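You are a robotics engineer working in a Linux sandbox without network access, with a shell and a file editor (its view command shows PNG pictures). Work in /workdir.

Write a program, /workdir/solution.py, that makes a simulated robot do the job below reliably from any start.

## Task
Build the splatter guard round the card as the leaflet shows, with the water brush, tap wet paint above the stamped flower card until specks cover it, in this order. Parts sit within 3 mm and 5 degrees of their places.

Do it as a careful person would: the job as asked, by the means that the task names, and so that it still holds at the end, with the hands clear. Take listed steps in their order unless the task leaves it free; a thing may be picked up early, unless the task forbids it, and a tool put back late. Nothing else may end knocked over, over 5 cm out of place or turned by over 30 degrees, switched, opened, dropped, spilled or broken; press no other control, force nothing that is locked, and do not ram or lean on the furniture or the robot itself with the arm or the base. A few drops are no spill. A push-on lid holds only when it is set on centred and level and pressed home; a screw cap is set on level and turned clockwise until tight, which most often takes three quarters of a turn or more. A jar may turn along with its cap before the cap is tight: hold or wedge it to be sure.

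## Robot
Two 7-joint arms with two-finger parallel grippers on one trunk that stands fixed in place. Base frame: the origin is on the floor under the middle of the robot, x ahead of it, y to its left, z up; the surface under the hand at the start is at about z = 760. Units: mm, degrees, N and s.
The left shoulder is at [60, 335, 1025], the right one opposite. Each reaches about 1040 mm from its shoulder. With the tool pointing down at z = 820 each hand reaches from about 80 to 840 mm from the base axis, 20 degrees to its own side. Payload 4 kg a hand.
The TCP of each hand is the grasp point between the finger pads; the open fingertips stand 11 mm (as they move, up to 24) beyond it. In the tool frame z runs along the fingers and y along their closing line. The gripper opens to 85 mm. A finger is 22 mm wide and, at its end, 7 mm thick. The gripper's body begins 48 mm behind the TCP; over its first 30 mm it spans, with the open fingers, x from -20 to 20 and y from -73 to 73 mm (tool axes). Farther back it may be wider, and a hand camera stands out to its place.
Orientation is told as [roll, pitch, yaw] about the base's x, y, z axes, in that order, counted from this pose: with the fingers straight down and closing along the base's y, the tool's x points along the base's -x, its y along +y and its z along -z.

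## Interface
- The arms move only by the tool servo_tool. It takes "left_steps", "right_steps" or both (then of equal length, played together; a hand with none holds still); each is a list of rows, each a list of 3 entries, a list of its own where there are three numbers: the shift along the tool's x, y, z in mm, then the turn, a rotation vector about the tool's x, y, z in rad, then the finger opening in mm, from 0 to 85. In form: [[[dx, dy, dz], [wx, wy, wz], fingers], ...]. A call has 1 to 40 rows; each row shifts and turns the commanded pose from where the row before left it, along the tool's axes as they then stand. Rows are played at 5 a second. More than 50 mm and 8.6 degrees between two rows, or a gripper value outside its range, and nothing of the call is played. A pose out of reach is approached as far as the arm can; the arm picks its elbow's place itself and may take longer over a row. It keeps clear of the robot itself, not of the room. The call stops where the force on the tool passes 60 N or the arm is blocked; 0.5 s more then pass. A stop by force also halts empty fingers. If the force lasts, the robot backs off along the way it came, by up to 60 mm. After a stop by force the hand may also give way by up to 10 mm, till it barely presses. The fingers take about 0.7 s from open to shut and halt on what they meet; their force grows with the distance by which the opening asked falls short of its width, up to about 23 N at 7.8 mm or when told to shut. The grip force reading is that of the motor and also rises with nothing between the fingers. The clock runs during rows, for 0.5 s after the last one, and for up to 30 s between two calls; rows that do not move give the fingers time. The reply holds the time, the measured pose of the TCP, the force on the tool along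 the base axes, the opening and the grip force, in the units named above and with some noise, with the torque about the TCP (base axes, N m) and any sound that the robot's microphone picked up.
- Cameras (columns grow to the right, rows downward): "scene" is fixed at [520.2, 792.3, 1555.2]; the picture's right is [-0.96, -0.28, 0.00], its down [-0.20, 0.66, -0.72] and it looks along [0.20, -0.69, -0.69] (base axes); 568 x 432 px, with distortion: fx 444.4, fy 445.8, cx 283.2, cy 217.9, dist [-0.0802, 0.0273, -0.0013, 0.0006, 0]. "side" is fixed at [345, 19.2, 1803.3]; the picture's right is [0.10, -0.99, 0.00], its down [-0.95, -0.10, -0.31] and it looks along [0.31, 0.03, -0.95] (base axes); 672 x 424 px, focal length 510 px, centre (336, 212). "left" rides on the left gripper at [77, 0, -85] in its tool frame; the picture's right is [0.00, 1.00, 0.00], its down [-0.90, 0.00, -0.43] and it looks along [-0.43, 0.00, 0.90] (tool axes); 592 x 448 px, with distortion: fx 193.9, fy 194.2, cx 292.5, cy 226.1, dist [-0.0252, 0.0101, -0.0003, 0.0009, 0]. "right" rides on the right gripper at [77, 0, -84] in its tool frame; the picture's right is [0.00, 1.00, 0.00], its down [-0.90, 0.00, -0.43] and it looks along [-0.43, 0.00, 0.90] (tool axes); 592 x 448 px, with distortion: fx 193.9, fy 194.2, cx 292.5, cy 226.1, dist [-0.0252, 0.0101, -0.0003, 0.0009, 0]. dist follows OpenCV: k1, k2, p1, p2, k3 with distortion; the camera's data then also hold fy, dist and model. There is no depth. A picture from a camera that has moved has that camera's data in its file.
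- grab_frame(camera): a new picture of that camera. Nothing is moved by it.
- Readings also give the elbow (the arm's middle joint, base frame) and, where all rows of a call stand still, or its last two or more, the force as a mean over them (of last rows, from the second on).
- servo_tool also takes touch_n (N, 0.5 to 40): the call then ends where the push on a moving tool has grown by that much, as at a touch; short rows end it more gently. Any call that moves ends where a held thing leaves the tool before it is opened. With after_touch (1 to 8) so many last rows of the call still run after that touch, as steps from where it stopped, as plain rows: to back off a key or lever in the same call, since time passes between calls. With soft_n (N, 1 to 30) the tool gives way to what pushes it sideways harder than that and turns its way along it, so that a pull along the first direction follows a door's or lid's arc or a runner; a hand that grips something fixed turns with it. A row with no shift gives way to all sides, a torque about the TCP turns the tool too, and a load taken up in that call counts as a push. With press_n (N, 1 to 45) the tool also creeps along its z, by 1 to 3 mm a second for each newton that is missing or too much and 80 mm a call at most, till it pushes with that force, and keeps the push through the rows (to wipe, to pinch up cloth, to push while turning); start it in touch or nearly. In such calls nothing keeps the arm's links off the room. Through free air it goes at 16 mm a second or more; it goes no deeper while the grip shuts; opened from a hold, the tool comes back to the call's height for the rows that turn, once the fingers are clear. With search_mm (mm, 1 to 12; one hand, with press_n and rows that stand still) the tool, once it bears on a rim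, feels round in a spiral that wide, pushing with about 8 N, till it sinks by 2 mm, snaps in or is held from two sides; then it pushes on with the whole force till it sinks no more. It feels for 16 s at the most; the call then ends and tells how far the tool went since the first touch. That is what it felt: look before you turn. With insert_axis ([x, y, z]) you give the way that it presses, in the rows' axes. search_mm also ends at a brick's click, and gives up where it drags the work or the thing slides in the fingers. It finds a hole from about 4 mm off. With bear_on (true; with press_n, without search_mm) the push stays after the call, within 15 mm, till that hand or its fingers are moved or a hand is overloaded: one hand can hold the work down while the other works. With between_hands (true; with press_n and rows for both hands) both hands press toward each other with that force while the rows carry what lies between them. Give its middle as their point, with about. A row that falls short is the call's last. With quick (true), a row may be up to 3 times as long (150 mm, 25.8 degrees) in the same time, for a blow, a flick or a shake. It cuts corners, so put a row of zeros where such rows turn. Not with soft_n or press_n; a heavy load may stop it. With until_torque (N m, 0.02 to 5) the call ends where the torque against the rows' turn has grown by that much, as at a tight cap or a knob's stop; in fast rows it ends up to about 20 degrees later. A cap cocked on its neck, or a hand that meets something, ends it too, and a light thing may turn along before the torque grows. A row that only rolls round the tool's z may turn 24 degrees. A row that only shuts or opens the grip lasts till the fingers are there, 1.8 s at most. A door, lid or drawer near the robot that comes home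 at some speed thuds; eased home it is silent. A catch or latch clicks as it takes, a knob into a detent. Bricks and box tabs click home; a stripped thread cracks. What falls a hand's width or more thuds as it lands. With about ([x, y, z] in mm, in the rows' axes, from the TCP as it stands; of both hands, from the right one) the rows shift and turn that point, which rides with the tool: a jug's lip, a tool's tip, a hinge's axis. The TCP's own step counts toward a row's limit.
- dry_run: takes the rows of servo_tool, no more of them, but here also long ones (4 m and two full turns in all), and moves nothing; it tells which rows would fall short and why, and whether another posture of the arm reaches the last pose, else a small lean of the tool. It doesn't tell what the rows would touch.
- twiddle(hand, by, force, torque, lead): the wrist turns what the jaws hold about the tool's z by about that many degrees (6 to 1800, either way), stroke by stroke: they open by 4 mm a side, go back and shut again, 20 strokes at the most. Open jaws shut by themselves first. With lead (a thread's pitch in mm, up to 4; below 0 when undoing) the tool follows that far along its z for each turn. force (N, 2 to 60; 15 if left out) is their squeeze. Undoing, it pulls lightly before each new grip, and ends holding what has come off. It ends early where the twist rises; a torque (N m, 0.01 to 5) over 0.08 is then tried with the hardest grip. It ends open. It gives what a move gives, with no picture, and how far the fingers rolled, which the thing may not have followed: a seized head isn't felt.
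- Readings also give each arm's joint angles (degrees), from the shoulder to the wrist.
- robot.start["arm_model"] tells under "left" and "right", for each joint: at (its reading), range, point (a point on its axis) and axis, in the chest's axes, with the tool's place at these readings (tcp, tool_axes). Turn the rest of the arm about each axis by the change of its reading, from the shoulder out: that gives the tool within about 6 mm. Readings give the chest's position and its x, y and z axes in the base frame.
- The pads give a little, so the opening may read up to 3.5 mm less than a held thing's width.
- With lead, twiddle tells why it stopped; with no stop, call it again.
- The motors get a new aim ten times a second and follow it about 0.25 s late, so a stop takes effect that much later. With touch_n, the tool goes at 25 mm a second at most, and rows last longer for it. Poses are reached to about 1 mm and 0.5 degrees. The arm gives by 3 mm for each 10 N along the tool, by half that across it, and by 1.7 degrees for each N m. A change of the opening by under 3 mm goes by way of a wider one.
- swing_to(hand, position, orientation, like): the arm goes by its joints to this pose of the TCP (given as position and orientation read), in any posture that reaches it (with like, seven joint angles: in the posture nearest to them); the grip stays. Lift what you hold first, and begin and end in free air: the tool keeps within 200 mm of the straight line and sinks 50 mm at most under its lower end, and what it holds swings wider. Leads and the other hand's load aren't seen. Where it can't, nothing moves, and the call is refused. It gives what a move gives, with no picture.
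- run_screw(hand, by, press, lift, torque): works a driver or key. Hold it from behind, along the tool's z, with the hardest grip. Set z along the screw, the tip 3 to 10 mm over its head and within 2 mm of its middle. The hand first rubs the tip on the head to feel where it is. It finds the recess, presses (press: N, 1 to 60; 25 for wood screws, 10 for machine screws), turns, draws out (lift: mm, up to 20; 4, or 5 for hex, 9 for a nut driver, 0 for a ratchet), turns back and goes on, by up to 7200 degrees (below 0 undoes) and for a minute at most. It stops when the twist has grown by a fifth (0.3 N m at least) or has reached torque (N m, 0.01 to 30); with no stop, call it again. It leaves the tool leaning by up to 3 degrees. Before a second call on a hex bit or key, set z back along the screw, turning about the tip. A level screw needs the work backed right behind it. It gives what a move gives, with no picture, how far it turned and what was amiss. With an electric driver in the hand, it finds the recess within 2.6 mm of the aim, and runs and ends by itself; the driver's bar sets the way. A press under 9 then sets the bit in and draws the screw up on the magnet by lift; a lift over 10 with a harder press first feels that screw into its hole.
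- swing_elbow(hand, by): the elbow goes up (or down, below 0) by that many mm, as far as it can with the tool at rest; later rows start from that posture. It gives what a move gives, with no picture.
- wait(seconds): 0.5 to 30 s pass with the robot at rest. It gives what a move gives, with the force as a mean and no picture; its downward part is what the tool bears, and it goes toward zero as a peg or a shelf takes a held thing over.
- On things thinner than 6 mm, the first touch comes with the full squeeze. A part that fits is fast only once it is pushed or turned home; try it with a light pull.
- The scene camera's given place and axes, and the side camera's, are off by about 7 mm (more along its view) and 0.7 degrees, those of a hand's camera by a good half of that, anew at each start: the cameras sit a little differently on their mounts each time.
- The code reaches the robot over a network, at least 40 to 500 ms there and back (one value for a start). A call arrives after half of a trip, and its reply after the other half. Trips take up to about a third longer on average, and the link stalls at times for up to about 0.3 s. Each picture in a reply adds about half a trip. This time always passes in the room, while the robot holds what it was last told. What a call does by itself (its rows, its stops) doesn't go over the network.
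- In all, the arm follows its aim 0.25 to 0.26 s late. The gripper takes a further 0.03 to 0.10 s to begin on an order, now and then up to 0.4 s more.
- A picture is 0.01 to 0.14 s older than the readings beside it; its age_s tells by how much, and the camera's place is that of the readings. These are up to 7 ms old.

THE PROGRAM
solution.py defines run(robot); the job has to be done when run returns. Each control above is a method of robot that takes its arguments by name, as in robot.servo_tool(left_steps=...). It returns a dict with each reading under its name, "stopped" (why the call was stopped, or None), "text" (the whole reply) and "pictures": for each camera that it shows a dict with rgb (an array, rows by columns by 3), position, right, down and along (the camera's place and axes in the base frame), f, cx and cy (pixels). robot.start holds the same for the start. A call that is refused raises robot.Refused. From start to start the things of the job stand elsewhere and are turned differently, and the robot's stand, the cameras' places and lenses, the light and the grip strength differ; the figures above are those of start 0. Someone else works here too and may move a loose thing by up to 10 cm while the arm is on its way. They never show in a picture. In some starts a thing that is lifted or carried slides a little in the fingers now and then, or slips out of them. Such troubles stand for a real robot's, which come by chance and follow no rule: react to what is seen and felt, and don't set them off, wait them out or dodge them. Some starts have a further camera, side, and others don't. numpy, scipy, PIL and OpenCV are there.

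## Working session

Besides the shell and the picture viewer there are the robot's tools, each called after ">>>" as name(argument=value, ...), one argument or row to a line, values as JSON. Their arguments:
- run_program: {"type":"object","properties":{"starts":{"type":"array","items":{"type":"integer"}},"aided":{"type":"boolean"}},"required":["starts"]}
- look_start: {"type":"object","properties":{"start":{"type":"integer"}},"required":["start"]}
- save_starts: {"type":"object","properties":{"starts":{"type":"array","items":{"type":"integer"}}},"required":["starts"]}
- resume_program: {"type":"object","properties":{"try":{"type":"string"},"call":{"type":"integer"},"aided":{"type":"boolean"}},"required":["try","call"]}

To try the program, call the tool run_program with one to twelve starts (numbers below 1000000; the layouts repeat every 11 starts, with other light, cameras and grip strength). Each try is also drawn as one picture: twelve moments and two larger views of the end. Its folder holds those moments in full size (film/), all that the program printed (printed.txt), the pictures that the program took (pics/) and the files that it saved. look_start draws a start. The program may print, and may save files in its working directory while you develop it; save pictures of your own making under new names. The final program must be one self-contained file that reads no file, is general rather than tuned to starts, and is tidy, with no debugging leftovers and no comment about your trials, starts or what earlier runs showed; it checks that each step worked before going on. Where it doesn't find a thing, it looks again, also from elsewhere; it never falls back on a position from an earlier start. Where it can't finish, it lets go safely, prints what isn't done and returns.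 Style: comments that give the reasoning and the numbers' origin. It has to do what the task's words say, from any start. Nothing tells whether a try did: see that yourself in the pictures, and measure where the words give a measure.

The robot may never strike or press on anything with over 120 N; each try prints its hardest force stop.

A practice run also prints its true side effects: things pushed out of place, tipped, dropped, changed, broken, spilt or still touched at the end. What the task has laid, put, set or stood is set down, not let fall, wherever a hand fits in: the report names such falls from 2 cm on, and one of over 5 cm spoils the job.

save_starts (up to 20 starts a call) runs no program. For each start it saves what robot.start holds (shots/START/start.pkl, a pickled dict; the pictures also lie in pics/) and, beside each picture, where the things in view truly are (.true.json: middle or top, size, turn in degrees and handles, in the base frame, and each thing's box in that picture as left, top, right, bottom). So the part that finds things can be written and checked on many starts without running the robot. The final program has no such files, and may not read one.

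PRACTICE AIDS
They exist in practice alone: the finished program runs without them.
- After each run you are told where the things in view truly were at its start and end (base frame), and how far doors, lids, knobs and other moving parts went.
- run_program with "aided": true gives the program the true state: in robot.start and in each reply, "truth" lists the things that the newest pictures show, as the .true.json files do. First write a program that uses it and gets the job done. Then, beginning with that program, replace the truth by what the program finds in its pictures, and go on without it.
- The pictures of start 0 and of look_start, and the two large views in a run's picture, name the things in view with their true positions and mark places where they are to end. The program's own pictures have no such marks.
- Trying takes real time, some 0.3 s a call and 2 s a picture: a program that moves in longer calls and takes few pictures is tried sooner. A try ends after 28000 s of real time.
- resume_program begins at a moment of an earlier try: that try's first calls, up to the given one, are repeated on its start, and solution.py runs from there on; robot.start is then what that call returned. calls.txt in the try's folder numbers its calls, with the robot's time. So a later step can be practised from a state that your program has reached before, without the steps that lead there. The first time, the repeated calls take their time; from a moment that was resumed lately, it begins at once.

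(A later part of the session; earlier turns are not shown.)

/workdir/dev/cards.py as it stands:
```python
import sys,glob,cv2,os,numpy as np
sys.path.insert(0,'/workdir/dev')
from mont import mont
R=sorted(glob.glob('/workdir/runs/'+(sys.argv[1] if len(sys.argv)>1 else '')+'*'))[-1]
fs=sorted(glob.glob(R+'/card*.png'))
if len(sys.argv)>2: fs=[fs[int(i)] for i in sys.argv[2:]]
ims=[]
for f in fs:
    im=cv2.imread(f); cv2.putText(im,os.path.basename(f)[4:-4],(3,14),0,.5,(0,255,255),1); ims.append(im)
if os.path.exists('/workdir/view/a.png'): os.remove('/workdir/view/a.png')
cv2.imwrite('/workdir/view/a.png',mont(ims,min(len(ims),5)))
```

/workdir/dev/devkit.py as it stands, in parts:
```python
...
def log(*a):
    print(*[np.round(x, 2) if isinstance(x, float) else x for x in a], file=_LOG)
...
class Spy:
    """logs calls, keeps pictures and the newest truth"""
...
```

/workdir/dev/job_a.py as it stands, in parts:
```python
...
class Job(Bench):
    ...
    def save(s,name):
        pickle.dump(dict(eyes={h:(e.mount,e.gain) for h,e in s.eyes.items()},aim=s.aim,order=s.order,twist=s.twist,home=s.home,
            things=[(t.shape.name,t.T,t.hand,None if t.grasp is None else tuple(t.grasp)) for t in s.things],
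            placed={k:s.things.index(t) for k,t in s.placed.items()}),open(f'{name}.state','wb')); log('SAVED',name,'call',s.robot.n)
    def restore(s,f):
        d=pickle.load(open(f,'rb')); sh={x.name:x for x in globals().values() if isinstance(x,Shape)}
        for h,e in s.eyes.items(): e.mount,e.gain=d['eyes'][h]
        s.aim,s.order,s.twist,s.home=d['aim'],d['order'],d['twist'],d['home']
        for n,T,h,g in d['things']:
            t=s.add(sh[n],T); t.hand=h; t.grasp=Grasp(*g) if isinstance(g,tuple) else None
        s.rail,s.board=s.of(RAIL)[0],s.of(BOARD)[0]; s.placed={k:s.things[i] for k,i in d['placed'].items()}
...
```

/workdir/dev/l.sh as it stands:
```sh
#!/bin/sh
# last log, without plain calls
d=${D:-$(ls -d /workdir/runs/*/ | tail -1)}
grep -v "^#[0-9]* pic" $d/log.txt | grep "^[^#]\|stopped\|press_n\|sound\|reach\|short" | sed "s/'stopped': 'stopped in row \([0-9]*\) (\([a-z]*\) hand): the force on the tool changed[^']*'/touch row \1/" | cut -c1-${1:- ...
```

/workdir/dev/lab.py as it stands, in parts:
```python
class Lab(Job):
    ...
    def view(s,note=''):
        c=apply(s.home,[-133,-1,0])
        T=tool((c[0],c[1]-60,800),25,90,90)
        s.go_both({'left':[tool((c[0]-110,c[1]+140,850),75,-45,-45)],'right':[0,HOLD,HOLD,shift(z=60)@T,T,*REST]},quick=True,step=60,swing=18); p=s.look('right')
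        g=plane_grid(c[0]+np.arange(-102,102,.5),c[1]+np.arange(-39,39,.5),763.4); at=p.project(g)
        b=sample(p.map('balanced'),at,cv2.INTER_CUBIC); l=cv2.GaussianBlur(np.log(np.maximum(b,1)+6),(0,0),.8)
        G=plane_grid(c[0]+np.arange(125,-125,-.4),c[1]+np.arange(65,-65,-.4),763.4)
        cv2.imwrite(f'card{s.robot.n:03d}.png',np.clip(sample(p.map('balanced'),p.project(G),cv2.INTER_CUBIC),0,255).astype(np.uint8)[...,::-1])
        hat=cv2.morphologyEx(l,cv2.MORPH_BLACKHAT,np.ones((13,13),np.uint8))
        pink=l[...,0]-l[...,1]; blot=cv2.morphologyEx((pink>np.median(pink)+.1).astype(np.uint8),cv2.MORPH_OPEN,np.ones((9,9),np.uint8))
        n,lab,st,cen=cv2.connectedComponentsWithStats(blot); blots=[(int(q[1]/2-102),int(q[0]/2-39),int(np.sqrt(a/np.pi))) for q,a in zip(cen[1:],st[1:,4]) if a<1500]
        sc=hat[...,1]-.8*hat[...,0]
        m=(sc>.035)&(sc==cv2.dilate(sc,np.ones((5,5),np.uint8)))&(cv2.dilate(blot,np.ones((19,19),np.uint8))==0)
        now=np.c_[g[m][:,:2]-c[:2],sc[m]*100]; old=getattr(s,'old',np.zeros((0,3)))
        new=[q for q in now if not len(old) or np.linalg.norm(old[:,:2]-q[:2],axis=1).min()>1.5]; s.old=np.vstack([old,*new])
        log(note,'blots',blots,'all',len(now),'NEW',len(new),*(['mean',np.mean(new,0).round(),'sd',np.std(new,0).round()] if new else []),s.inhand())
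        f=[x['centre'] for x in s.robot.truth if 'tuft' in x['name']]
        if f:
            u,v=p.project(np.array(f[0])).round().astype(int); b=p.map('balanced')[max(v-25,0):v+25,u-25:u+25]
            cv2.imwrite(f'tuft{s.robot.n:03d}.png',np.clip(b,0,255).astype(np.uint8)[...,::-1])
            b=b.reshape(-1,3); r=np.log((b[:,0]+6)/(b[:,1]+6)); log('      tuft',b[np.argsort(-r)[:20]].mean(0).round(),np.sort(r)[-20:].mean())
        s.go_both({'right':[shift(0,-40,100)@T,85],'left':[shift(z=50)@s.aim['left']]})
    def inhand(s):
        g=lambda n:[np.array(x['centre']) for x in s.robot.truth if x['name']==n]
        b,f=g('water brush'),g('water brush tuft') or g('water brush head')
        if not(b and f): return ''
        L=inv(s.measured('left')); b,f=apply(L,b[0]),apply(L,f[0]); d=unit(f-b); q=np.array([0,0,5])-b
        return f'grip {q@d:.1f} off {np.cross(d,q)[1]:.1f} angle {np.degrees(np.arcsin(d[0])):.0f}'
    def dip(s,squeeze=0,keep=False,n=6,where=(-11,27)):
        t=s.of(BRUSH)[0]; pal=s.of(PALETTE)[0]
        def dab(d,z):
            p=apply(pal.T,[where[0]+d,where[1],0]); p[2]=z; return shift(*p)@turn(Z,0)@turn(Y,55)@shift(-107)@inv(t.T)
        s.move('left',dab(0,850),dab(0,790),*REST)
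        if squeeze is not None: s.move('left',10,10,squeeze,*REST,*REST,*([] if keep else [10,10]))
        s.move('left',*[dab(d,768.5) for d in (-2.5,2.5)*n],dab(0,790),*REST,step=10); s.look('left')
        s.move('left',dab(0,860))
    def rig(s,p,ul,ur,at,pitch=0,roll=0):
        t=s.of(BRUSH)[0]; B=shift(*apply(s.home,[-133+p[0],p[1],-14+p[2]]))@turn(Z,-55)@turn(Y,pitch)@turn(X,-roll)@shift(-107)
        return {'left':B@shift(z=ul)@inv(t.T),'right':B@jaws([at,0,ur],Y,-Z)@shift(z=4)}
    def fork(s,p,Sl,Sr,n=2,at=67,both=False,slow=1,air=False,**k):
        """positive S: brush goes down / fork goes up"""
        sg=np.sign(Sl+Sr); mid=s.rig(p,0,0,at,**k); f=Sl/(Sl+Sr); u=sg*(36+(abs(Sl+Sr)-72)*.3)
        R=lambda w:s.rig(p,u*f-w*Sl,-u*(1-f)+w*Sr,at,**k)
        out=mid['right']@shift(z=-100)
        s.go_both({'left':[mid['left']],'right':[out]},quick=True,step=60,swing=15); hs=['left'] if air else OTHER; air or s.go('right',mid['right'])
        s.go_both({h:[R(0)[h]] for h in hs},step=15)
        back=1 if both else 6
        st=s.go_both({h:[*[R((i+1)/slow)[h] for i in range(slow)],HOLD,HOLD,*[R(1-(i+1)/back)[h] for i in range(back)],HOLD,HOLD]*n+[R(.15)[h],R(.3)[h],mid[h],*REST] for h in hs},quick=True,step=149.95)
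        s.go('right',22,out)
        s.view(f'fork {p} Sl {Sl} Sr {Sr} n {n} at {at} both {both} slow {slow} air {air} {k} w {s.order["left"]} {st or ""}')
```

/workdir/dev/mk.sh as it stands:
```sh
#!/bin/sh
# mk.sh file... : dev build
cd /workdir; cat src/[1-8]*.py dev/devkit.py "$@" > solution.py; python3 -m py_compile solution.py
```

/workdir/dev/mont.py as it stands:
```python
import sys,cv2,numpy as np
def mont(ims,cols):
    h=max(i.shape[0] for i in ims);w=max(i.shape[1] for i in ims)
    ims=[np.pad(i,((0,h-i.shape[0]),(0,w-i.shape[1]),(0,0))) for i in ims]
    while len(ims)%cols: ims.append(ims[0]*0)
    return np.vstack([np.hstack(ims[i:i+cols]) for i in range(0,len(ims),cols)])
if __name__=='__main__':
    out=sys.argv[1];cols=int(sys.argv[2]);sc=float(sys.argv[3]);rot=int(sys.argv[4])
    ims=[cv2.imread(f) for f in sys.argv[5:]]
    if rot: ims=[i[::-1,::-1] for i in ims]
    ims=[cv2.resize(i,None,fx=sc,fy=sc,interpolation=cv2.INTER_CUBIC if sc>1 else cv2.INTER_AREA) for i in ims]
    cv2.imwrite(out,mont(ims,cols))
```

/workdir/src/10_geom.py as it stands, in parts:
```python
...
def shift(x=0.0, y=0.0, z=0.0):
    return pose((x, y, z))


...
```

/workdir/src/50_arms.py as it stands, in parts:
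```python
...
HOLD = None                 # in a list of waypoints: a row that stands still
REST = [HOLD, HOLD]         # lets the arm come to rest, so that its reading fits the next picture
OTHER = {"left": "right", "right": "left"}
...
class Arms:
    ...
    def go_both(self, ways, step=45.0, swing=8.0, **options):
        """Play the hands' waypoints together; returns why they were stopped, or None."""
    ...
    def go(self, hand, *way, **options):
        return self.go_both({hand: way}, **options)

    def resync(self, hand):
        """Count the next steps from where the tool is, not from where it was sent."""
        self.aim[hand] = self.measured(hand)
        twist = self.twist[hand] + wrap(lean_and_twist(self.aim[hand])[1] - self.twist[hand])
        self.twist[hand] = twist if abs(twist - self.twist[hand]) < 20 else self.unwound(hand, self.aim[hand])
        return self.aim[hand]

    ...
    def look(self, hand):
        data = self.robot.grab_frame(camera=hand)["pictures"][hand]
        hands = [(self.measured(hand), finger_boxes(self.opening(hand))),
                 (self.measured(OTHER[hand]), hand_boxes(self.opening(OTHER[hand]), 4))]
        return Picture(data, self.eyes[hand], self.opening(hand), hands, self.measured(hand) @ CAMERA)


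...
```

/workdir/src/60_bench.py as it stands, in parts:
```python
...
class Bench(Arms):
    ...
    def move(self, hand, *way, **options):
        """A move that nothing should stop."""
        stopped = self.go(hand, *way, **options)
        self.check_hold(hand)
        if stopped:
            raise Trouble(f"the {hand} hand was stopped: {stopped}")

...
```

>>> resume_program(
  try="040_start3",
  call=24,
  aided=true,
)

```text
start 3: the program ran to its end; ended at 267 s after 56 calls; force stops 0; side effects: none; picture: runs/042_start3/film.png
truly, at the start (base frame, mm): grooved post middle [653.0, -344.0, 801.0], turned 88.0 degrees; long guard panel middle [591.0, -85.0, 805.0], turned 0.0 degrees; grooved post middle [608.0, -352.0, 801.0], turned -80.0 degrees; long guard panel middle [591.0, -123.0, 805.0], turned 0.0 degrees; short guard panel middle [587.0, -161.0, 798.0], turned 0.0 degrees; wooden guard brace middle [587.0, -250.0, 774.0], turned 0.0 degrees; wooden tapping rod middle [587.0, -286.0, 786.0], turned -90.0 degrees; water brush middle [610.0, 16.0, 770.0], turned 90.0 degrees; stamped flower card middle [643.0, 178.0, 763.0], its own corners [[535.0, 222.0, 763.0], [536.0, 133.0, 763.0], [752.0, 135.0, 763.0], [751.0, 223.0, 763.0]], 100% lying open; small project board middle [587.0, -185.0, 773.0], turned -90.0 degrees; water brush head middle [540.0, 16.0, 770.0], turned 90.0 degrees; sponge middle [745.0, -425.0, 776.0]; paper towel middle [775.0, -280.0, 760.0], its own corners [[721.0, -219.0, 760.0], [710.0, -329.0, 760.0], [829.0, -341.0, 760.0], [840.0, -232.0, 760.0]], 100% lying open; cutting mat middle [701.0, 250.0, 761.0], turned -90.0 degrees; rinse jar middle [800.0, -150.0, 801.0], turned -90.0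 degrees
truly, at the end (base frame, mm): grooved post middle [653.0, -344.0, 801.0], turned 88.0 degrees; long guard panel middle [591.0, -85.0, 805.0], turned 0.0 degrees; grooved post middle [608.0, -352.0, 801.0], turned -80.0 degrees; long guard panel middle [591.0, -123.0, 805.0], turned 0.0 degrees; short guard panel middle [587.0, -161.0, 798.0], turned 0.0 degrees; wooden guard brace middle [587.0, -250.0, 774.0], turned 0.0 degrees; wooden tapping rod middle [587.0, -286.0, 786.0], turned -90.0 degrees; water brush middle [546.0, 302.0, 893.0], turned -137.0 degrees; stamped flower card middle [643.0, 178.0, 763.0], its own corners [[535.0, 222.0, 763.0], [536.0, 133.0, 763.0], [752.0, 135.0, 763.0], [751.0, 223.0, 763.0]], 100% lying open; water brush head middle [592.0, 256.0, 869.0], turned -137.0 degrees; water brush tuft middle [613.0, 235.0, 858.0], turned to 0.0 degrees (shut 0.0, open 65.0); porcelain palette middle [620.0, 435.0, 771.0], turned -55.0 degrees; green guard rail middle [776.0, 179.0, 770.0], turned -90.0 degrees; cutting mat middle [701.0, 250.0, 761.0], turned -90.0 degrees; brush cover middle [856.0, -6.0, 771.0], turned 20.0 degrees; rinse jar middle [800.0, -150.0, 801.0], turned -90.0 degrees
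truly, parts that move: water brush tuft turns from 0 (shut) to 65 (open) degrees: 0.1 at the start, 0 to 0.1 on the way, 0 at the end
```

```bash
cd /workdir; dev/l.sh 250; python3 dev/cards.py 042 3 4 5 6 7
```

```text
 blots [] all 0 NEW 0 grip -19.1 off 0.1 angle 1
      tuft [134.  69.  83.] 0.6283109
9.2
waited blots [] all 0 NEW 0 grip -19.2 off -1.1 angle -0
      tuft [130.  67.  81.] 0.62657976
fork (-70, 0, 110) Sl 105 Sr 0 n 4 at 67 both False slow 1 air True {'pitch': 5} w 10.0  blots [] all 0 NEW 0 grip -18.4 off -0.0 angle 0
      tuft [129.  67.  81.] 0.6248111
fork (-70, 0, 110) Sl 105 Sr 0 n 4 at 67 both False slow 6 air False {'pitch': 5} w 10.0  blots [(-74, 2, 11)] all 0 NEW 0 grip -19.8 off -0.6 angle -4
      tuft [148.  99. 103.] 0.38354477
3.2
waited blots [(-74, 1, 10)] all 0 NEW 0 grip -19.0 off -1.7 angle -5
      tuft [148.  99. 104.] 0.3878008
fork (-40, 0, 110) Sl 85 Sr 0 n 4 at 67 both False slow 1 air False {'pitch': 5} w 11.5  blots [(-74, 2, 11)] all 5 NEW 5 mean [-43.   5.  10.] sd [14. 11.  5.] grip -18.7 off -1.6 angle -6
      tuft [142.  95. 100.] 0.37921283
fork (0, 0, 110) Sl 85 Sr 0 n 4 at 67 both False slow 1 air False {'pitch': 5} w 11.5  blots [(-74, 2, 11)] all 4 NEW 0 grip -18.6 off -0.8 angle -4
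      tuft [140.  93.  97.] 0.39170212
fork (40, 0, 110) Sl 92 Sr 0 n 4 at 67 both False slow 1 air False {'pitch': 5} w 11.5  blots [(-74, 2, 10)] all 7 NEW 2 mean [40. 17.  9.] sd [12.  5.  5.] grip -18.2 off -0.7 angle -6
      tuft [159. 106. 111.] 0.39012164
```

```bash
cd /workdir; python3 - <<'EOF'
s=open('dev/lab.py').read()
s=s.replace("s.move('left',10,10,squeeze,*REST,*REST,*([] if keep else [10,10]))","s.move('left',squeeze,*REST,*REST,*([] if keep else [LIGHT,LIGHT]))")
s=s.replace("slow=1,air=False,**k):","slow=1,air=False,holds=2,lead=.3,**k):").replace("-72)*.3)","-72)*lead)")
s=s.replace("for i in range(slow)],HOLD,HOLD,","for i in range(slow)],*[HOLD]*holds,")
s=s.replace("both {both} slow {slow} air {air} {k} w {s.order[\"left\"]}","both {both} holds {holds}")
s=s.replace("log('      tuft',b[np.argsort(-r)[:20]].mean(0).round(),np.sort(r)[-20:].mean())","log('      tuft',float(np.sort(r)[-20:].mean()),s.last['left_finger_force'])")
s="LIGHT=11.3\n"+s
open('dev/lab.py','w').write(s)
EOF
cat > dev/main_a.py <<'EOF'
def run(robot):
    j=Lab(Spy(robot)); j.restore('/workdir/runs/040_start3/a.state'); j.resync('left'); j.dip(); j.save('b'); j.view()
    for x,S,n in ((-70,85,3),(-20,95,3),(30,105,3),(70,120,3),(-45,140,3),(5,85,3),(50,95,3),(-70,105,3),(-20,120,3),(30,140,3)): j.fork((x,-8,120),S,0,n,pitch=5)
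EOF
dev/mk.sh dev/job_a.py dev/lab.py dev/main_a.py
```

```text
(no output)
```

>>> resume_program(
  try="040_start3",
  call=19,
  aided=true,
)

```text
start 3: the program ran to its end; ended at 301 s after 88 calls; force stops 0; side effects: none; picture: runs/043_start3/film.png
truly, at the start (base frame, mm): grooved post middle [653.0, -344.0, 801.0], turned 88.0 degrees; long guard panel middle [591.0, -85.0, 805.0], turned 0.0 degrees; grooved post middle [608.0, -352.0, 801.0], turned -80.0 degrees; long guard panel middle [591.0, -123.0, 805.0], turned 0.0 degrees; short guard panel middle [587.0, -161.0, 798.0], turned 0.0 degrees; wooden guard brace middle [587.0, -250.0, 774.0], turned 0.0 degrees; wooden tapping rod middle [587.0, -286.0, 786.0], turned -90.0 degrees; water brush middle [610.0, 16.0, 770.0], turned 90.0 degrees; stamped flower card middle [643.0, 178.0, 763.0], its own corners [[535.0, 222.0, 763.0], [536.0, 133.0, 763.0], [752.0, 135.0, 763.0], [751.0, 223.0, 763.0]], 100% lying open; small project board middle [587.0, -185.0, 773.0], turned -90.0 degrees; water brush head middle [540.0, 16.0, 770.0], turned 90.0 degrees; sponge middle [745.0, -425.0, 776.0]; paper towel middle [775.0, -280.0, 760.0], its own corners [[721.0, -219.0, 760.0], [710.0, -329.0, 760.0], [829.0, -341.0, 760.0], [840.0, -232.0, 760.0]], 100% lying open; cutting mat middle [701.0, 250.0, 761.0], turned -90.0 degrees; rinse jar middle [800.0, -150.0, 801.0], turned -90.0 degrees
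truly, at the end (base frame, mm): grooved post middle [653.0, -344.0, 801.0], turned 88.0 degrees; long guard panel middle [591.0, -85.0, 805.0], turned 0.0 degrees; grooved post middle [608.0, -352.0, 801.0], turned -80.0 degrees; long guard panel middle [591.0, -123.0, 805.0], turned 0.0 degrees; short guard panel middle [587.0, -161.0, 798.0], turned 0.0 degrees; wooden guard brace middle [587.0, -250.0, 774.0], turned 0.0 degrees; wooden tapping rod middle [587.0, -286.0, 786.0], turned -90.0 degrees; water brush middle [548.0, 301.0, 885.0], turned -136.0 degrees; stamped flower card middle [643.0, 178.0, 763.0], its own corners [[535.0, 222.0, 763.0], [536.0, 133.0, 763.0], [752.0, 135.0, 763.0], [751.0, 223.0, 763.0]], 100% lying open; water brush head middle [596.0, 253.0, 871.0], turned -136.0 degrees; water brush tuft middle [618.0, 231.0, 864.0], turned to 0.0 degrees (shut 0.0, open 65.0); porcelain palette middle [620.0, 435.0, 771.0], turned -55.0 degrees; green guard rail middle [776.0, 179.0, 770.0], turned -90.0 degrees; cutting mat middle [701.0, 250.0, 761.0], turned -90.0 degrees; brush cover middle [856.0, -6.0, 771.0], turned 20.0 degrees; rinse jar middle [800.0, -150.0, 801.0], turned -90.0 degrees
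truly, parts that move: water brush tuft turns from 0 (shut) to 65 (open) degrees: -0.1 at the start, -0.1 to 0.1 on the way, 0 at the end
```

```bash
cd /workdir; dev/l.sh 250; python3 dev/cards.py 043 2 4 6 8 10
```

```text
SAVED b call 5
 blots [] all 0 NEW 0 grip -19.4 off -0.4 angle -0
      tuft 0.64 4.7
fork (-70, -8, 120) Sl 85 Sr 0 n 3 at 67 both False holds 2  blots [] all 0 NEW 0 grip -18.9 off -2.4 angle -6
      tuft 0.62 4.4
fork (-20, -8, 120) Sl 95 Sr 0 n 3 at 67 both False holds 2  blots [] all 8 NEW 8 mean [-16.   2.  15.] sd [ 9. 17.  5.] grip -18.9 off -1.1 angle -5
      tuft 0.61 4.0
fork (30, -8, 120) Sl 105 Sr 0 n 3 at 67 both False holds 2  blots [] all 12 NEW 4 mean [13.  6. 10.] sd [28. 20.  8.] grip -18.6 off -0.7 angle -4
      tuft 0.6 4.6
fork (70, -8, 120) Sl 120 Sr 0 n 3 at 67 both False holds 2  blots [] all 16 NEW 5 mean [69.  5.  8.] sd [13.  8.  5.] grip -19.6 off -0.1 angle -4
      tuft 0.58 4.8
fork (-45, -8, 120) Sl 140 Sr 0 n 3 at 67 both False holds 2  blots [] all 22 NEW 5 mean [-53.  -1.   8.] sd [17. 15.  6.] grip -21.3 off 3.0 angle -2
      tuft 0.52 4.4
fork (5, -8, 120) Sl 85 Sr 0 n 3 at 67 both False holds 2  blots [] all 23 NEW 1 mean [68. -1.  4.] sd [0. 0. 0.] grip -21.1 off 4.3 angle 1
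      tuft 0.52 4.5
fork (50, -8, 120) Sl 95 Sr 0 n 3 at 67 both False holds 2  blots [] all 27 NEW 5 mean [46. -1. 14.] sd [ 6. 12.  3.] grip -21.6 off 4.1 angle -0
      tuft 0.51 3.9
fork (-70, -8, 120) Sl 105 Sr 0 n 3 at 67 both False holds 2  blots [] all 38 NEW 13 mean [-65.   1.  13.] sd [17. 12.  5.] grip -21.6 off 4.5 angle -1
      tuft 0.5 4.3
fork (-20, -8, 120) Sl 120 Sr 0 n 3 at 67 both False holds 2  blots [] all 45 NEW 9 mean [-32.  -2.  10.] sd [23. 12.  5.] grip -21.7 off 5.7 angle -1
      tuft 0.47 4.4
fork (30, -8, 120) Sl 140 Sr 0 n 3 at 67 both False holds 2  blots [] all 58 NEW 16 mean [26.  1.  9.] sd [25. 14.  3.] grip -22.9 off 8.9 angle 3
      tuft 0.45 4.0
```

View /workdir/view/a.png

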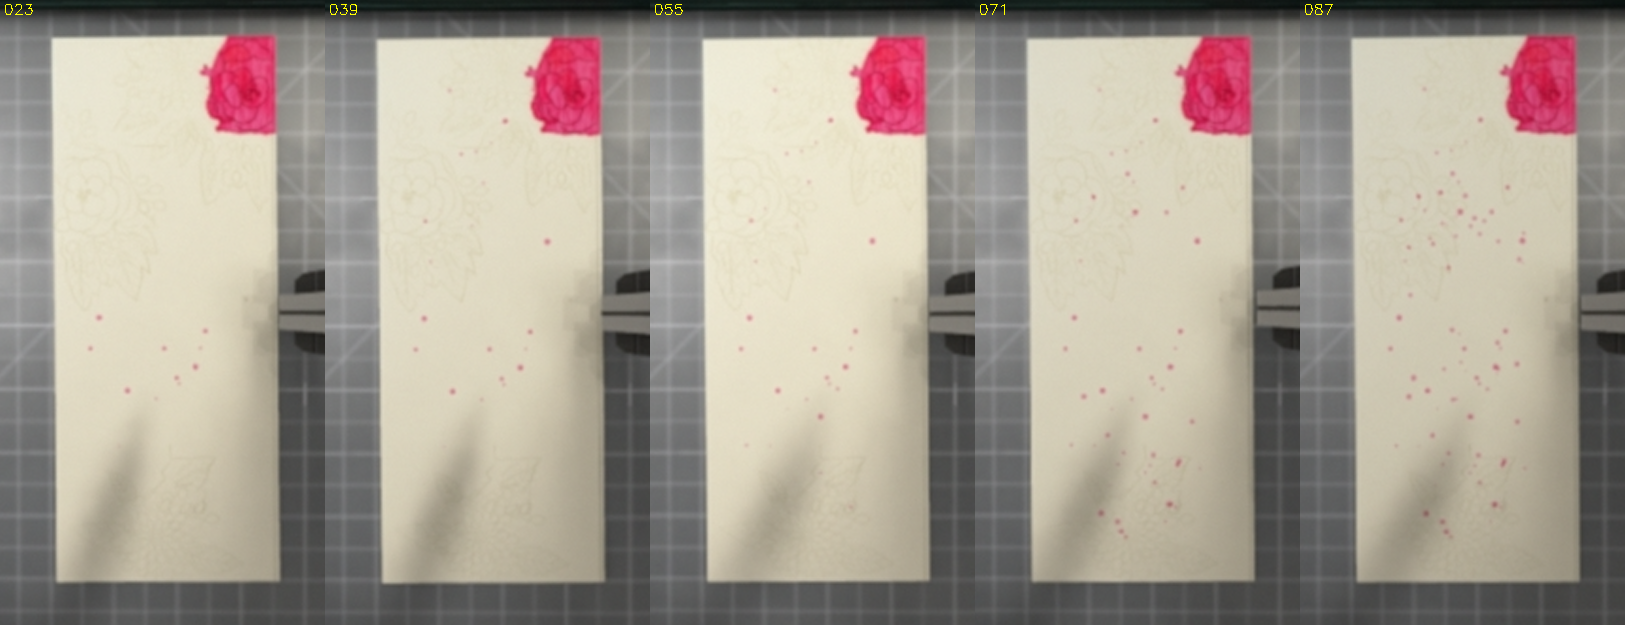

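```bash
cd /workdir; sed -i 's/both {both} holds {holds}/both {both} holds {holds} {k}/' dev/lab.py; cat > dev/main_a.py <<'EOF'
def run(robot):
    j=Lab(Spy(robot)); j.restore('/workdir/runs/043_start3/b.state'); j.resync('left')
    K=dict(both=True,lead=.5)
    j.fork((-70,0,120),100,0,4,pitch=5,**K)
    j.fork((0,0,140),0,100,4,pitch=5,**K)
    j.fork((60,0,120),49,49,4,pitch=5,**K)
    j.fork((-35,0,110),100,0,4,pitch=25,roll=25,**K)
    j.fork((30,0,110),0,100,4,pitch=25,roll=25,**K)
    j.fork((-70,0,110),49,49,4,pitch=25,roll=25,**K)
    j.fork((0,0,120),-100,0,5,pitch=5)
    j.fork((60,0,120),100,0,4,pitch=5,at=52,**K)
    j.fork((-35,0,120),100,0,4,pitch=5,at=78,**K)
    j.fork((30,0,120),100,0,4,pitch=5,at=25,**K)
    j.fork((-70,0,120),100,0,4,pitch=5,**K)
    j.go('left',HOLD); j.save('c')
EOF
dev/mk.sh dev/job_a.py dev/lab.py dev/main_a.py
```

```text
(no output)
```

>>> resume_program(
  try="043_start3",
  call=24,
  aided=true,
)

```text
start 3: the program ran to its end; ended at 303 s after 90 calls; force stops 0; side effects: none; picture: runs/044_start3/film.png
truly, at the start (base frame, mm): grooved post middle [653.0, -344.0, 801.0], turned 88.0 degrees; long guard panel middle [591.0, -85.0, 805.0], turned 0.0 degrees; grooved post middle [608.0, -352.0, 801.0], turned -80.0 degrees; long guard panel middle [591.0, -123.0, 805.0], turned 0.0 degrees; short guard panel middle [587.0, -161.0, 798.0], turned 0.0 degrees; wooden guard brace middle [587.0, -250.0, 774.0], turned 0.0 degrees; wooden tapping rod middle [587.0, -286.0, 786.0], turned -90.0 degrees; water brush middle [610.0, 16.0, 770.0], turned 90.0 degrees; stamped flower card middle [643.0, 178.0, 763.0], its own corners [[535.0, 222.0, 763.0], [536.0, 133.0, 763.0], [752.0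, 135.0, 763.0], [751.0, 223.0, 763.0]], 100% lying open; small project board middle [587.0, -185.0, 773.0], turned -90.0 degrees; water brush head middle [540.0, 16.0, 770.0], turned 90.0 degrees; sponge middle [745.0, -425.0, 776.0]; paper towel middle [775.0, -280.0, 760.0], its own corners [[721.0, -219.0, 760.0], [710.0, -329.0, 760.0], [829.0, -341.0, 760.0], [840.0, -232.0, 760.0]], 100% lying open; cutting mat middle [701.0, 250.0, 761.0], turned -90.0 degrees; rinse jar middle [800.0, -150.0, 801.0], turned -90.0 degrees
truly, at the end (base frame, mm): grooved post middle [653.0, -344.0, 801.0], turned 88.0 degrees; long guard panel middle [591.0, -85.0, 805.0], turned 0.0 degrees; grooved post middle [608.0, -352.0, 801.0], turned -80.0 degrees; long guard panel middle [591.0, -123.0, 805.0], turned 0.0 degrees; short guard panel middle [587.0, -161.0, 798.0], turned 0.0 degrees; wooden guard brace middle [587.0, -250.0, 774.0], turned 0.0 degrees; wooden tapping rod middle [587.0, -286.0, 786.0], turned -90.0 degrees; water brush middle [519.0, 284.0, 770.0], turned -56.0 degrees; stamped flower card middle [643.0, 178.0, 763.0], its own corners [[535.0, 222.0, 763.0], [536.0, 133.0, 763.0], [752.0, 135.0, 763.0], [751.0, 223.0, 763.0]], 100% lying open; water brush head middle [577.0, 322.0, 770.0], turned -56.0 degrees; water brush tuft middle [603.0, 340.0, 770.0], turned to 0.2 degrees (shut 0.0, open 65.0); porcelain palette middle [620.0, 435.0, 771.0], turned -55.0 degrees; green guard rail middle [776.0, 179.0, 770.0], turned -90.0 degrees; cutting mat middle [701.0, 250.0, 761.0], turned -90.0 degrees; brush cover middle [856.0, -6.0, 771.0], turned 20.0 degrees; rinse jar middle [800.0, -150.0, 801.0], turned -90.0 degrees
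truly, parts that move: water brush tuft turns from 0 (shut) to 65 (open) degrees: 0 at the start, -0.1 to 0.3 on the way, 0.2 at the end; heat tool switch slides from 0 (shut) to 8 (open) mm: 0 at the start, 0 to 0 on the way, 0 at the end
```

```bash
cd /workdir; dev/l.sh 250; python3 dev/cards.py 044 0 2 5 8 10
```

```text
fork (-70, 0, 120) Sl 100 Sr 0 n 4 at 67 both True holds 2 {'pitch': 5}  blots [] all 0 NEW 0 grip -19.9 off 1.6 angle -3
      tuft 0.6 4.7
fork (0, 0, 140) Sl 0 Sr 100 n 4 at 67 both True holds 2 {'pitch': 5}  blots [] all 29 NEW 29 mean [11. -2. 13.] sd [18. 17.  7.] grip -21.3 off 3.9 angle -2
      tuft 0.55 4.2
fork (60, 0, 120) Sl 49 Sr 49 n 4 at 67 both True holds 2 {'pitch': 5}  blots [] all 29 NEW 4 mean [44. -8.  7.] sd [28. 18.  4.] grip -22.6 off 6.9 angle 1
      tuft 0.51 4.8
fork (-35, 0, 110) Sl 100 Sr 0 n 4 at 67 both True holds 2 {'pitch': 25, 'roll': 25}  blots [] all 35 NEW 6 mean [-71.   6.   9.] sd [14. 12.  6.] grip -24.0 off 11.0 angle 4
      tuft 0.49 4.8
fork (30, 0, 110) Sl 0 Sr 100 n 4 at 67 both True holds 2 {'pitch': 25, 'roll': 25}  blots [] all 41 NEW 6 mean [ 21. -12.   9.] sd [10. 18.  5.] grip -24.5 off 12.8 angle 8
      tuft 0.48 4.6
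#44 t173.8  L29 [488.9, 278.2, 911.4] F[-0.5, 0.4, -0.5] w11.1 q[-78, 71, -72, 129, -14, 7, 78] R29 [568.1, 210.4, 909.6] F[1.0, 0.3, -0.9] w85.4 q[14, 65, -56, 104, -22, -51, -56] {'quick': 1.0} {'stopped': 'stopped in row 22 (left hand): the held t
fork (-70, 0, 110) Sl 49 Sr 49 n 4 at 67 both True holds 2 {'pitch': 25, 'roll': 25} stopped in row 22 (left hand): the held thing left the tool; the commanded pose is now the measured one blots [] all 44 NEW 3 mean [-78. -17.   8.] sd [16. 17.  2.] 
fork (0, 0, 120) Sl -100 Sr 0 n 5 at 67 both False holds 2 {'pitch': 5}  blots [] all 44 NEW 0 grip 30.3 off 16.3 angle 3
fork (60, 0, 120) Sl 100 Sr 0 n 4 at 52 both True holds 2 {'pitch': 5}  blots [] all 40 NEW 0 grip 32.1 off 16.1 angle 3
fork (-35, 0, 120) Sl 100 Sr 0 n 4 at 78 both True holds 2 {'pitch': 5}  blots [] all 42 NEW 0 grip 31.7 off 15.5 angle 3
fork (30, 0, 120) Sl 100 Sr 0 n 4 at 25 both True holds 2 {'pitch': 5}  blots [] all 42 NEW 0 grip 33.0 off 16.2 angle 3
fork (-70, 0, 120) Sl 100 Sr 0 n 4 at 67 both True holds 2 {'pitch': 5}  blots [] all 42 NEW 0 grip 30.5 off 15.9 angle 3
SAVED c call 90
```

```bash
cd /workdir; cat >> dev/lab.py <<'EOF'
    def regrip(s,p,**k):
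        s.go('right',s.rig(p,0,0,54,**k)['right'],30,HOLD,0,0); s.go('left',20,HOLD,LIGHT,LIGHT,HOLD); s.go('right',40)
    def taps(s,p,us,n=4,f=0,at=67,**k):
        """us: height of the head in the fork, per row; f: share of the left hand"""
        R=lambda u:s.rig(p,u*f,-u*(1-f),at,**k); mid=R(0); out=mid['right']@shift(z=-100)
        s.go_both({'left':[mid['left']],'right':[out]},quick=True,step=60,swing=15); s.go('right',mid['right'])
        s.go_both({h:[R(us[0])[h]] for h in OTHER},step=15)
        hs=['left']*(f>0)+['right']*(f<1); t0=s.last['t']
        st=s.go_both({h:[R(u)[h] for u in us*n+[us[-1]/2,0,0,0]] for h in hs},quick=True,step=149.95); dt=s.last['t']-t0-.2*(len(us)*n+4)
        s.look('left'); g=s.inhand(); s.regrip(p,**k); s.go('right',out)
        s.view(f'taps {p} {us} n {n} f {f} at {at} {k} dt {dt:.1f} [{g}] {st or ""}\n   ')
EOF
cat > dev/main_a.py <<'EOF'
def run(robot):
    j=Lab(Spy(robot)); j.restore('/workdir/runs/043_start3/b.state'); j.resync('left')
    A=[32,32,32,-62,-62,-30,0,25,42]; N=lambda l:[-u for u in l]
    V=[32,32,32,-90,0,25,42]
    j.taps((-70,0,130),A,f=1,pitch=5)
    j.taps((0,0,130),A,f=0,pitch=5)
    j.taps((60,0,150),N(A),f=0,pitch=5)
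    j.taps((-35,0,130),V,f=1,pitch=5)
    j.taps((30,0,130),V,f=0,pitch=5)
    j.taps((-70,0,150),N(V),f=0,pitch=5)
    j.taps((0,0,130),N(A),f=1,pitch=5)
    j.taps((60,0,130),A,f=.5,pitch=5)
    j.taps((-35,0,110),A,f=0,pitch=25,roll=25)
    j.go('left',HOLD); j.save('c')
EOF
dev/mk.sh dev/job_a.py dev/lab.py dev/main_a.py
```

```text
(no output)
```

>>> resume_program(
  try="043_start3",
  call=24,
  aided=true,
)

```text
start 3: the program ran to its end; ended at 330 s after 109 calls; force stops 0; side effects: none; picture: runs/045_start3/film.png
truly, at the start (base frame, mm): grooved post middle [653.0, -344.0, 801.0], turned 88.0 degrees; long guard panel middle [591.0, -85.0, 805.0], turned 0.0 degrees; grooved post middle [608.0, -352.0, 801.0], turned -80.0 degrees; long guard panel middle [591.0, -123.0, 805.0], turned 0.0 degrees; short guard panel middle [587.0, -161.0, 798.0], turned 0.0 degrees; wooden guard brace middle [587.0, -250.0, 774.0], turned 0.0 degrees; wooden tapping rod middle [587.0, -286.0, 786.0], turned -90.0 degrees; water brush middle [610.0, 16.0, 770.0], turned 90.0 degrees; stamped flower card middle [643.0, 178.0, 763.0], its own corners [[535.0, 222.0, 763.0], [536.0, 133.0, 763.0], [752.0, 135.0, 763.0], [751.0, 223.0, 763.0]], 100% lying open; small project board middle [587.0, -185.0, 773.0], turned -90.0 degrees; water brush head middle [540.0, 16.0, 770.0], turned 90.0 degrees; sponge middle [745.0, -425.0, 776.0]; paper towel middle [775.0, -280.0, 760.0], its own corners [[721.0, -219.0, 760.0], [710.0, -329.0, 760.0], [829.0, -341.0, 760.0], [840.0, -232.0, 760.0]], 100% lying open; cutting mat middle [701.0, 250.0, 761.0], turned -90.0 degrees; rinse jar middle [800.0, -150.0, 801.0], turned -90.0 degrees
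truly, at the end (base frame, mm): grooved post middle [653.0, -344.0, 801.0], turned 88.0 degrees; long guard panel middle [591.0, -85.0, 805.0], turned 0.0 degrees; grooved post middle [608.0, -352.0, 801.0], turned -80.0 degrees; long guard panel middle [591.0, -123.0, 805.0], turned 0.0 degrees; short guard panel middle [587.0, -161.0, 798.0], turned 0.0 degrees; wooden guard brace middle [587.0, -250.0, 774.0], turned 0.0 degrees; wooden tapping rod middle [587.0, -286.0, 786.0], turned -90.0 degrees; water brush middle [560.0, 292.0, 887.0], turned -136.0 degrees; stamped flower card middle [643.0, 178.0, 763.0], its own corners [[535.0, 222.0, 763.0], [536.0, 133.0, 763.0], [752.0, 135.0, 763.0], [751.0, 223.0, 763.0]], 100% lying open; water brush head middle [608.0, 245.0, 870.0], turned -136.0 degrees; water brush tuft middle [630.0, 224.0, 862.0], turned to -0.0 degrees (shut 0.0, open 65.0); porcelain palette middle [620.0, 435.0, 771.0], turned -55.0 degrees; green guard rail middle [776.0, 179.0, 770.0], turned -90.0 degrees; cutting mat middle [701.0, 250.0, 761.0], turned -90.0 degrees; brush cover middle [856.0, -6.0, 771.0], turned 20.0 degrees; splatter guard leaflet middle [884.0, 260.0, 902.0], turned -90.0 degrees
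truly, parts that move: water brush tuft turns from 0 (shut) to 65 (open) degrees: 0 at the start, -0.1 to 0 on the way, -0 at the end
```

```bash
cd /workdir; dev/l.sh 250; python3 dev/cards.py 045 0 2 4 6 8
```

```text
taps (-70, 0, 130) [32, 32, 32, -62, -62, -30, 0, 25, 42] n 4 f 1 at 67 {'pitch': 5} dt 0.7 [grip -19.1 off -0.8 angle -1] 
    blots [(-70, 1, 11)] all 3 NEW 3 mean [-59.   6.  11.] sd [10.  9.  5.] grip -19.1 off 0.0 angle -0
      tuft 0.12 4.9
taps (0, 0, 130) [32, 32, 32, -62, -62, -30, 0, 25, 42] n 4 f 0 at 67 {'pitch': 5} dt 0.7 [grip -20.5 off -0.5 angle -2] 
    blots [(-70, 1, 11)] all 3 NEW 0 grip -21.0 off 0.7 angle 0
      tuft 0.08 2.6
taps (60, 0, 150) [-32, -32, -32, 62, 62, 30, 0, -25, -42] n 4 f 0 at 67 {'pitch': 5} dt 0.8 [grip -21.5 off 7.7 angle 6] 
    blots [(-70, 1, 11)] all 3 NEW 0 grip -22.2 off 2.6 angle 0
      tuft 0.07 4.8
taps (-35, 0, 130) [32, 32, 32, -90, 0, 25, 42] n 4 f 1 at 67 {'pitch': 5} dt 0.8 [grip -24.0 off 4.6 angle 0] 
    blots [(-70, 1, 11)] all 3 NEW 0 grip -23.5 off 2.8 angle 0
      tuft 0.07 5.8
taps (30, 0, 130) [32, 32, 32, -90, 0, 25, 42] n 4 f 0 at 67 {'pitch': 5} dt 0.8 [grip -28.9 off 2.2 angle -1] 
    blots [(-70, 1, 11)] all 3 NEW 0 grip -28.5 off 2.4 angle 1
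      tuft 0.07 3.5
taps (-70, 0, 150) [-32, -32, -32, 90, 0, -25, -42] n 4 f 0 at 67 {'pitch': 5} dt 1.0 [grip -28.5 off 10.0 angle 8] 
    blots [(-70, 1, 11)] all 3 NEW 0 grip -29.9 off 4.6 angle 1
      tuft 0.07 4.5
taps (0, 0, 130) [-32, -32, -32, 62, 62, 30, 0, -25, -42] n 4 f 1 at 67 {'pitch': 5} dt 0.7 [grip -29.6 off 7.3 angle 9] 
    blots [(-70, 1, 11)] all 3 NEW 0 grip -30.1 off 2.3 angle 0
      tuft 0.07 5.2
taps (60, 0, 130) [32, 32, 32, -62, -62, -30, 0, 25, 42] n 4 f 0.5 at 67 {'pitch': 5} dt 0.7 [grip -32.0 off 3.7 angle 3] 
    blots [(-70, 1, 11)] all 3 NEW 0 grip -31.5 off -1.0 angle -0
      tuft 0.06 3.6
taps (-35, 0, 110) [32, 32, 32, -62, -62, -30, 0, 25, 42] n 4 f 0 at 67 {'pitch': 25, 'roll': 25} dt 1.0 [grip -34.6 off 0.9 angle -1] 
    blots [(-70, 1, 11)] all 3 NEW 0 grip -34.6 off 0.2 angle 1
      tuft 0.06 4.6
SAVED c call 109
```

```bash
cd /workdir; grep "^#" runs/040_start3/log.txt | sed -n '3,8p' | cut -c1-200; sed -i "s/30,HOLD,0,0); s.go('left',20/30,18,15,10.5,10.5,HOLD); s.go('left',20/" dev/lab.py; dev/mk.sh dev/job_a.py dev/lab.py dev/main_a.py
```

```text
#3 t9.6  L29 [519.8, 300.6, 950.9] F[-0.4, -0.2, 0.5] w29.8 q[-75, 69, -76, 144, -1, -33, 75] R29 [560.2, 16.7, 828.9] F[0.1, 0.7, 0.3] w29.9 q[24, 54, -23, 65, 20, 64, -47]   
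#4 t11.7  R7 [560.3, 16.3, 788.2] F[-0.2, -0.3, -0.6] w29.9   
#5 t13.2  R2 [560.4, 16.3, 788.3] F[-0.9, -0.2, 0.2] w13.2   
#6 t14.5  R3 [558.7, 14.6, 907.1] F[-0.1, -0.1, -0.4] w13.2   
#7 t18.9  R19 [616.4, 105.3, 873.4] F[-0.7, 1.0, -0.4] w13.2 q[0, 67, -64, 70, 40, 44, 74]   
#8 t21.4  L9 [522.2, 228.3, 928.8] F[0.3, 1.1, 0.1] w29.8 q[-67, 65, -72, 132, 13, -10, 89]   
```

>>> resume_program(
  try="043_start3",
  call=24,
  aided=true,
)

```text
start 3: the program ran to its end; ended at 326 s after 109 calls; force stops 0; side effects: none; picture: runs/046_start3/film.png
truly, at the start (base frame, mm): grooved post middle [653.0, -344.0, 801.0], turned 88.0 degrees; long guard panel middle [591.0, -85.0, 805.0], turned 0.0 degrees; grooved post middle [608.0, -352.0, 801.0], turned -80.0 degrees; long guard panel middle [591.0, -123.0, 805.0], turned 0.0 degrees; short guard panel middle [587.0, -161.0, 798.0], turned 0.0 degrees; wooden guard brace middle [587.0, -250.0, 774.0], turned 0.0 degrees; wooden tapping rod middle [587.0, -286.0, 786.0], turned -90.0 degrees; water brush middle [610.0, 16.0, 770.0], turned 90.0 degrees; stamped flower card middle [643.0, 178.0, 763.0], its own corners [[535.0, 222.0, 763.0], [536.0, 133.0, 763.0], [752.0, 135.0, 763.0], [751.0, 223.0, 763.0]], 100% lying open; small project board middle [587.0, -185.0, 773.0], turned -90.0 degrees; water brush head middle [540.0, 16.0, 770.0], turned 90.0 degrees; sponge middle [745.0, -425.0, 776.0]; paper towel middle [775.0, -280.0, 760.0], its own corners [[721.0, -219.0, 760.0], [710.0, -329.0, 760.0], [829.0, -341.0, 760.0], [840.0, -232.0, 760.0]], 100% lying open; cutting mat middle [701.0, 250.0, 761.0], turned -90.0 degrees; rinse jar middle [800.0, -150.0, 801.0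], turned -90.0 degrees
truly, at the end (base frame, mm): grooved post middle [653.0, -344.0, 801.0], turned 88.0 degrees; long guard panel middle [591.0, -85.0, 805.0], turned 0.0 degrees; grooved post middle [608.0, -352.0, 801.0], turned -80.0 degrees; long guard panel middle [591.0, -123.0, 805.0], turned 0.0 degrees; short guard panel middle [587.0, -161.0, 798.0], turned 0.0 degrees; wooden guard brace middle [587.0, -250.0, 774.0], turned 0.0 degrees; wooden tapping rod middle [587.0, -286.0, 786.0], turned -90.0 degrees; water brush middle [559.0, 292.0, 888.0], turned -136.0 degrees; stamped flower card middle [643.0, 178.0, 763.0], its own corners [[535.0, 222.0, 763.0], [536.0, 133.0, 763.0], [752.0, 135.0, 763.0], [751.0, 223.0, 763.0]], 100% lying open; water brush head middle [607.0, 244.0, 870.0], turned -136.0 degrees; water brush tuft middle [628.0, 223.0, 861.0], turned to 0.0 degrees (shut 0.0, open 65.0); porcelain palette middle [620.0, 435.0, 771.0], turned -55.0 degrees; green guard rail middle [776.0, 179.0, 770.0], turned -90.0 degrees; cutting mat middle [701.0, 250.0, 761.0], turned -90.0 degrees; brush cover middle [856.0, -6.0, 771.0], turned 20.0 degrees; rinse jar middle [800.0, -150.0, 801.0], turned -90.0 degrees
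truly, parts that move: water brush tuft turns from 0 (shut) to 65 (open) degrees: 0 at the start, -0.1 to 0 on the way, 0 at the end
```

```bash
cd /workdir; dev/l.sh 250; python3 dev/cards.py 046 0 2 4 6 8
```

```text
taps (-70, 0, 130) [32, 32, 32, -62, -62, -30, 0, 25, 42] n 4 f 1 at 67 {'pitch': 5} dt 0.7 [grip -18.9 off -0.3 angle -2] 
    blots [(-70, 1, 11)] all 0 NEW 0 grip -18.9 off -1.0 angle -1
      tuft 0.49 5.6
taps (0, 0, 130) [32, 32, 32, -62, -62, -30, 0, 25, 42] n 4 f 0 at 67 {'pitch': 5} dt 0.7 [grip -19.6 off -0.3 angle -3] 
    blots [(-71, 1, 11), (-1, -2, 9)] all 0 NEW 0 grip -20.0 off 1.5 angle -1
      tuft 0.35 5.0
taps (60, 0, 150) [-32, -32, -32, 62, 62, 30, 0, -25, -42] n 4 f 0 at 67 {'pitch': 5} dt 0.8 [grip -21.0 off 5.5 angle 6] 
    blots [(-70, 1, 11), (-1, -2, 9)] all 5 NEW 5 mean [49. 17.  8.] sd [12. 13.  3.] grip -20.7 off 0.4 angle 0
      tuft 0.32 3.5
taps (-35, 0, 130) [32, 32, 32, -90, 0, 25, 42] n 4 f 1 at 67 {'pitch': 5} dt 0.8 [grip -25.2 off 4.6 angle 3] 
    blots [(-70, 1, 11), (-1, -2, 9)] all 16 NEW 11 mean [-29.  -1.   6.] sd [16. 11.  3.] grip -25.5 off -0.2 angle 1
      tuft 0.24 5.3
taps (30, 0, 130) [32, 32, 32, -90, 0, 25, 42] n 4 f 0 at 67 {'pitch': 5} dt 0.8 [grip -27.9 off -0.0 angle -5] 
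    blots [(-70, 1, 11), (-1, -2, 9)] all 26 NEW 10 mean [30. -1.  5.] sd [23. 22.  1.] grip -28.1 off 3.5 angle -0
      tuft 0.12 5.0
taps (-70, 0, 150) [-32, -32, -32, 90, 0, -25, -42] n 4 f 0 at 67 {'pitch': 5} dt 0.9 [grip -26.8 off 7.4 angle 11] 
    blots [(-70, 1, 11), (-1, -2, 9)] all 26 NEW 0 grip -28.1 off -0.6 angle -0
      tuft 0.12 3.2
taps (0, 0, 130) [-32, -32, -32, 62, 62, 30, 0, -25, -42] n 4 f 1 at 67 {'pitch': 5} dt 0.7 [grip -28.4 off 3.8 angle 6] 
    blots [(-70, 1, 11), (-1, -2, 9)] all 28 NEW 2 mean [49.  6.  4.] sd [15. 22.  0.] grip -30.9 off -1.6 angle 1
      tuft 0.1 5.0
taps (60, 0, 130) [32, 32, 32, -62, -62, -30, 0, 25, 42] n 4 f 0.5 at 67 {'pitch': 5} dt 0.7 [grip -32.4 off -0.4 angle -2] 
    blots [(-70, 1, 11), (-1, -2, 9)] all 28 NEW 2 mean [20.  4.  4.] sd [16. 12.  0.] grip -32.2 off -0.3 angle -0
      tuft 0.08 5.0
taps (-35, 0, 110) [32, 32, 32, -62, -62, -30, 0, 25, 42] n 4 f 0 at 67 {'pitch': 25, 'roll': 25} dt 1.0 [grip -33.5 off -1.0 angle -3] 
    blots [(-70, 1, 11), (-1, -2, 9)] all 25 NEW 0 grip -33.1 off 0.1 angle 0
      tuft 0.07 2.8
SAVED c call 109
```

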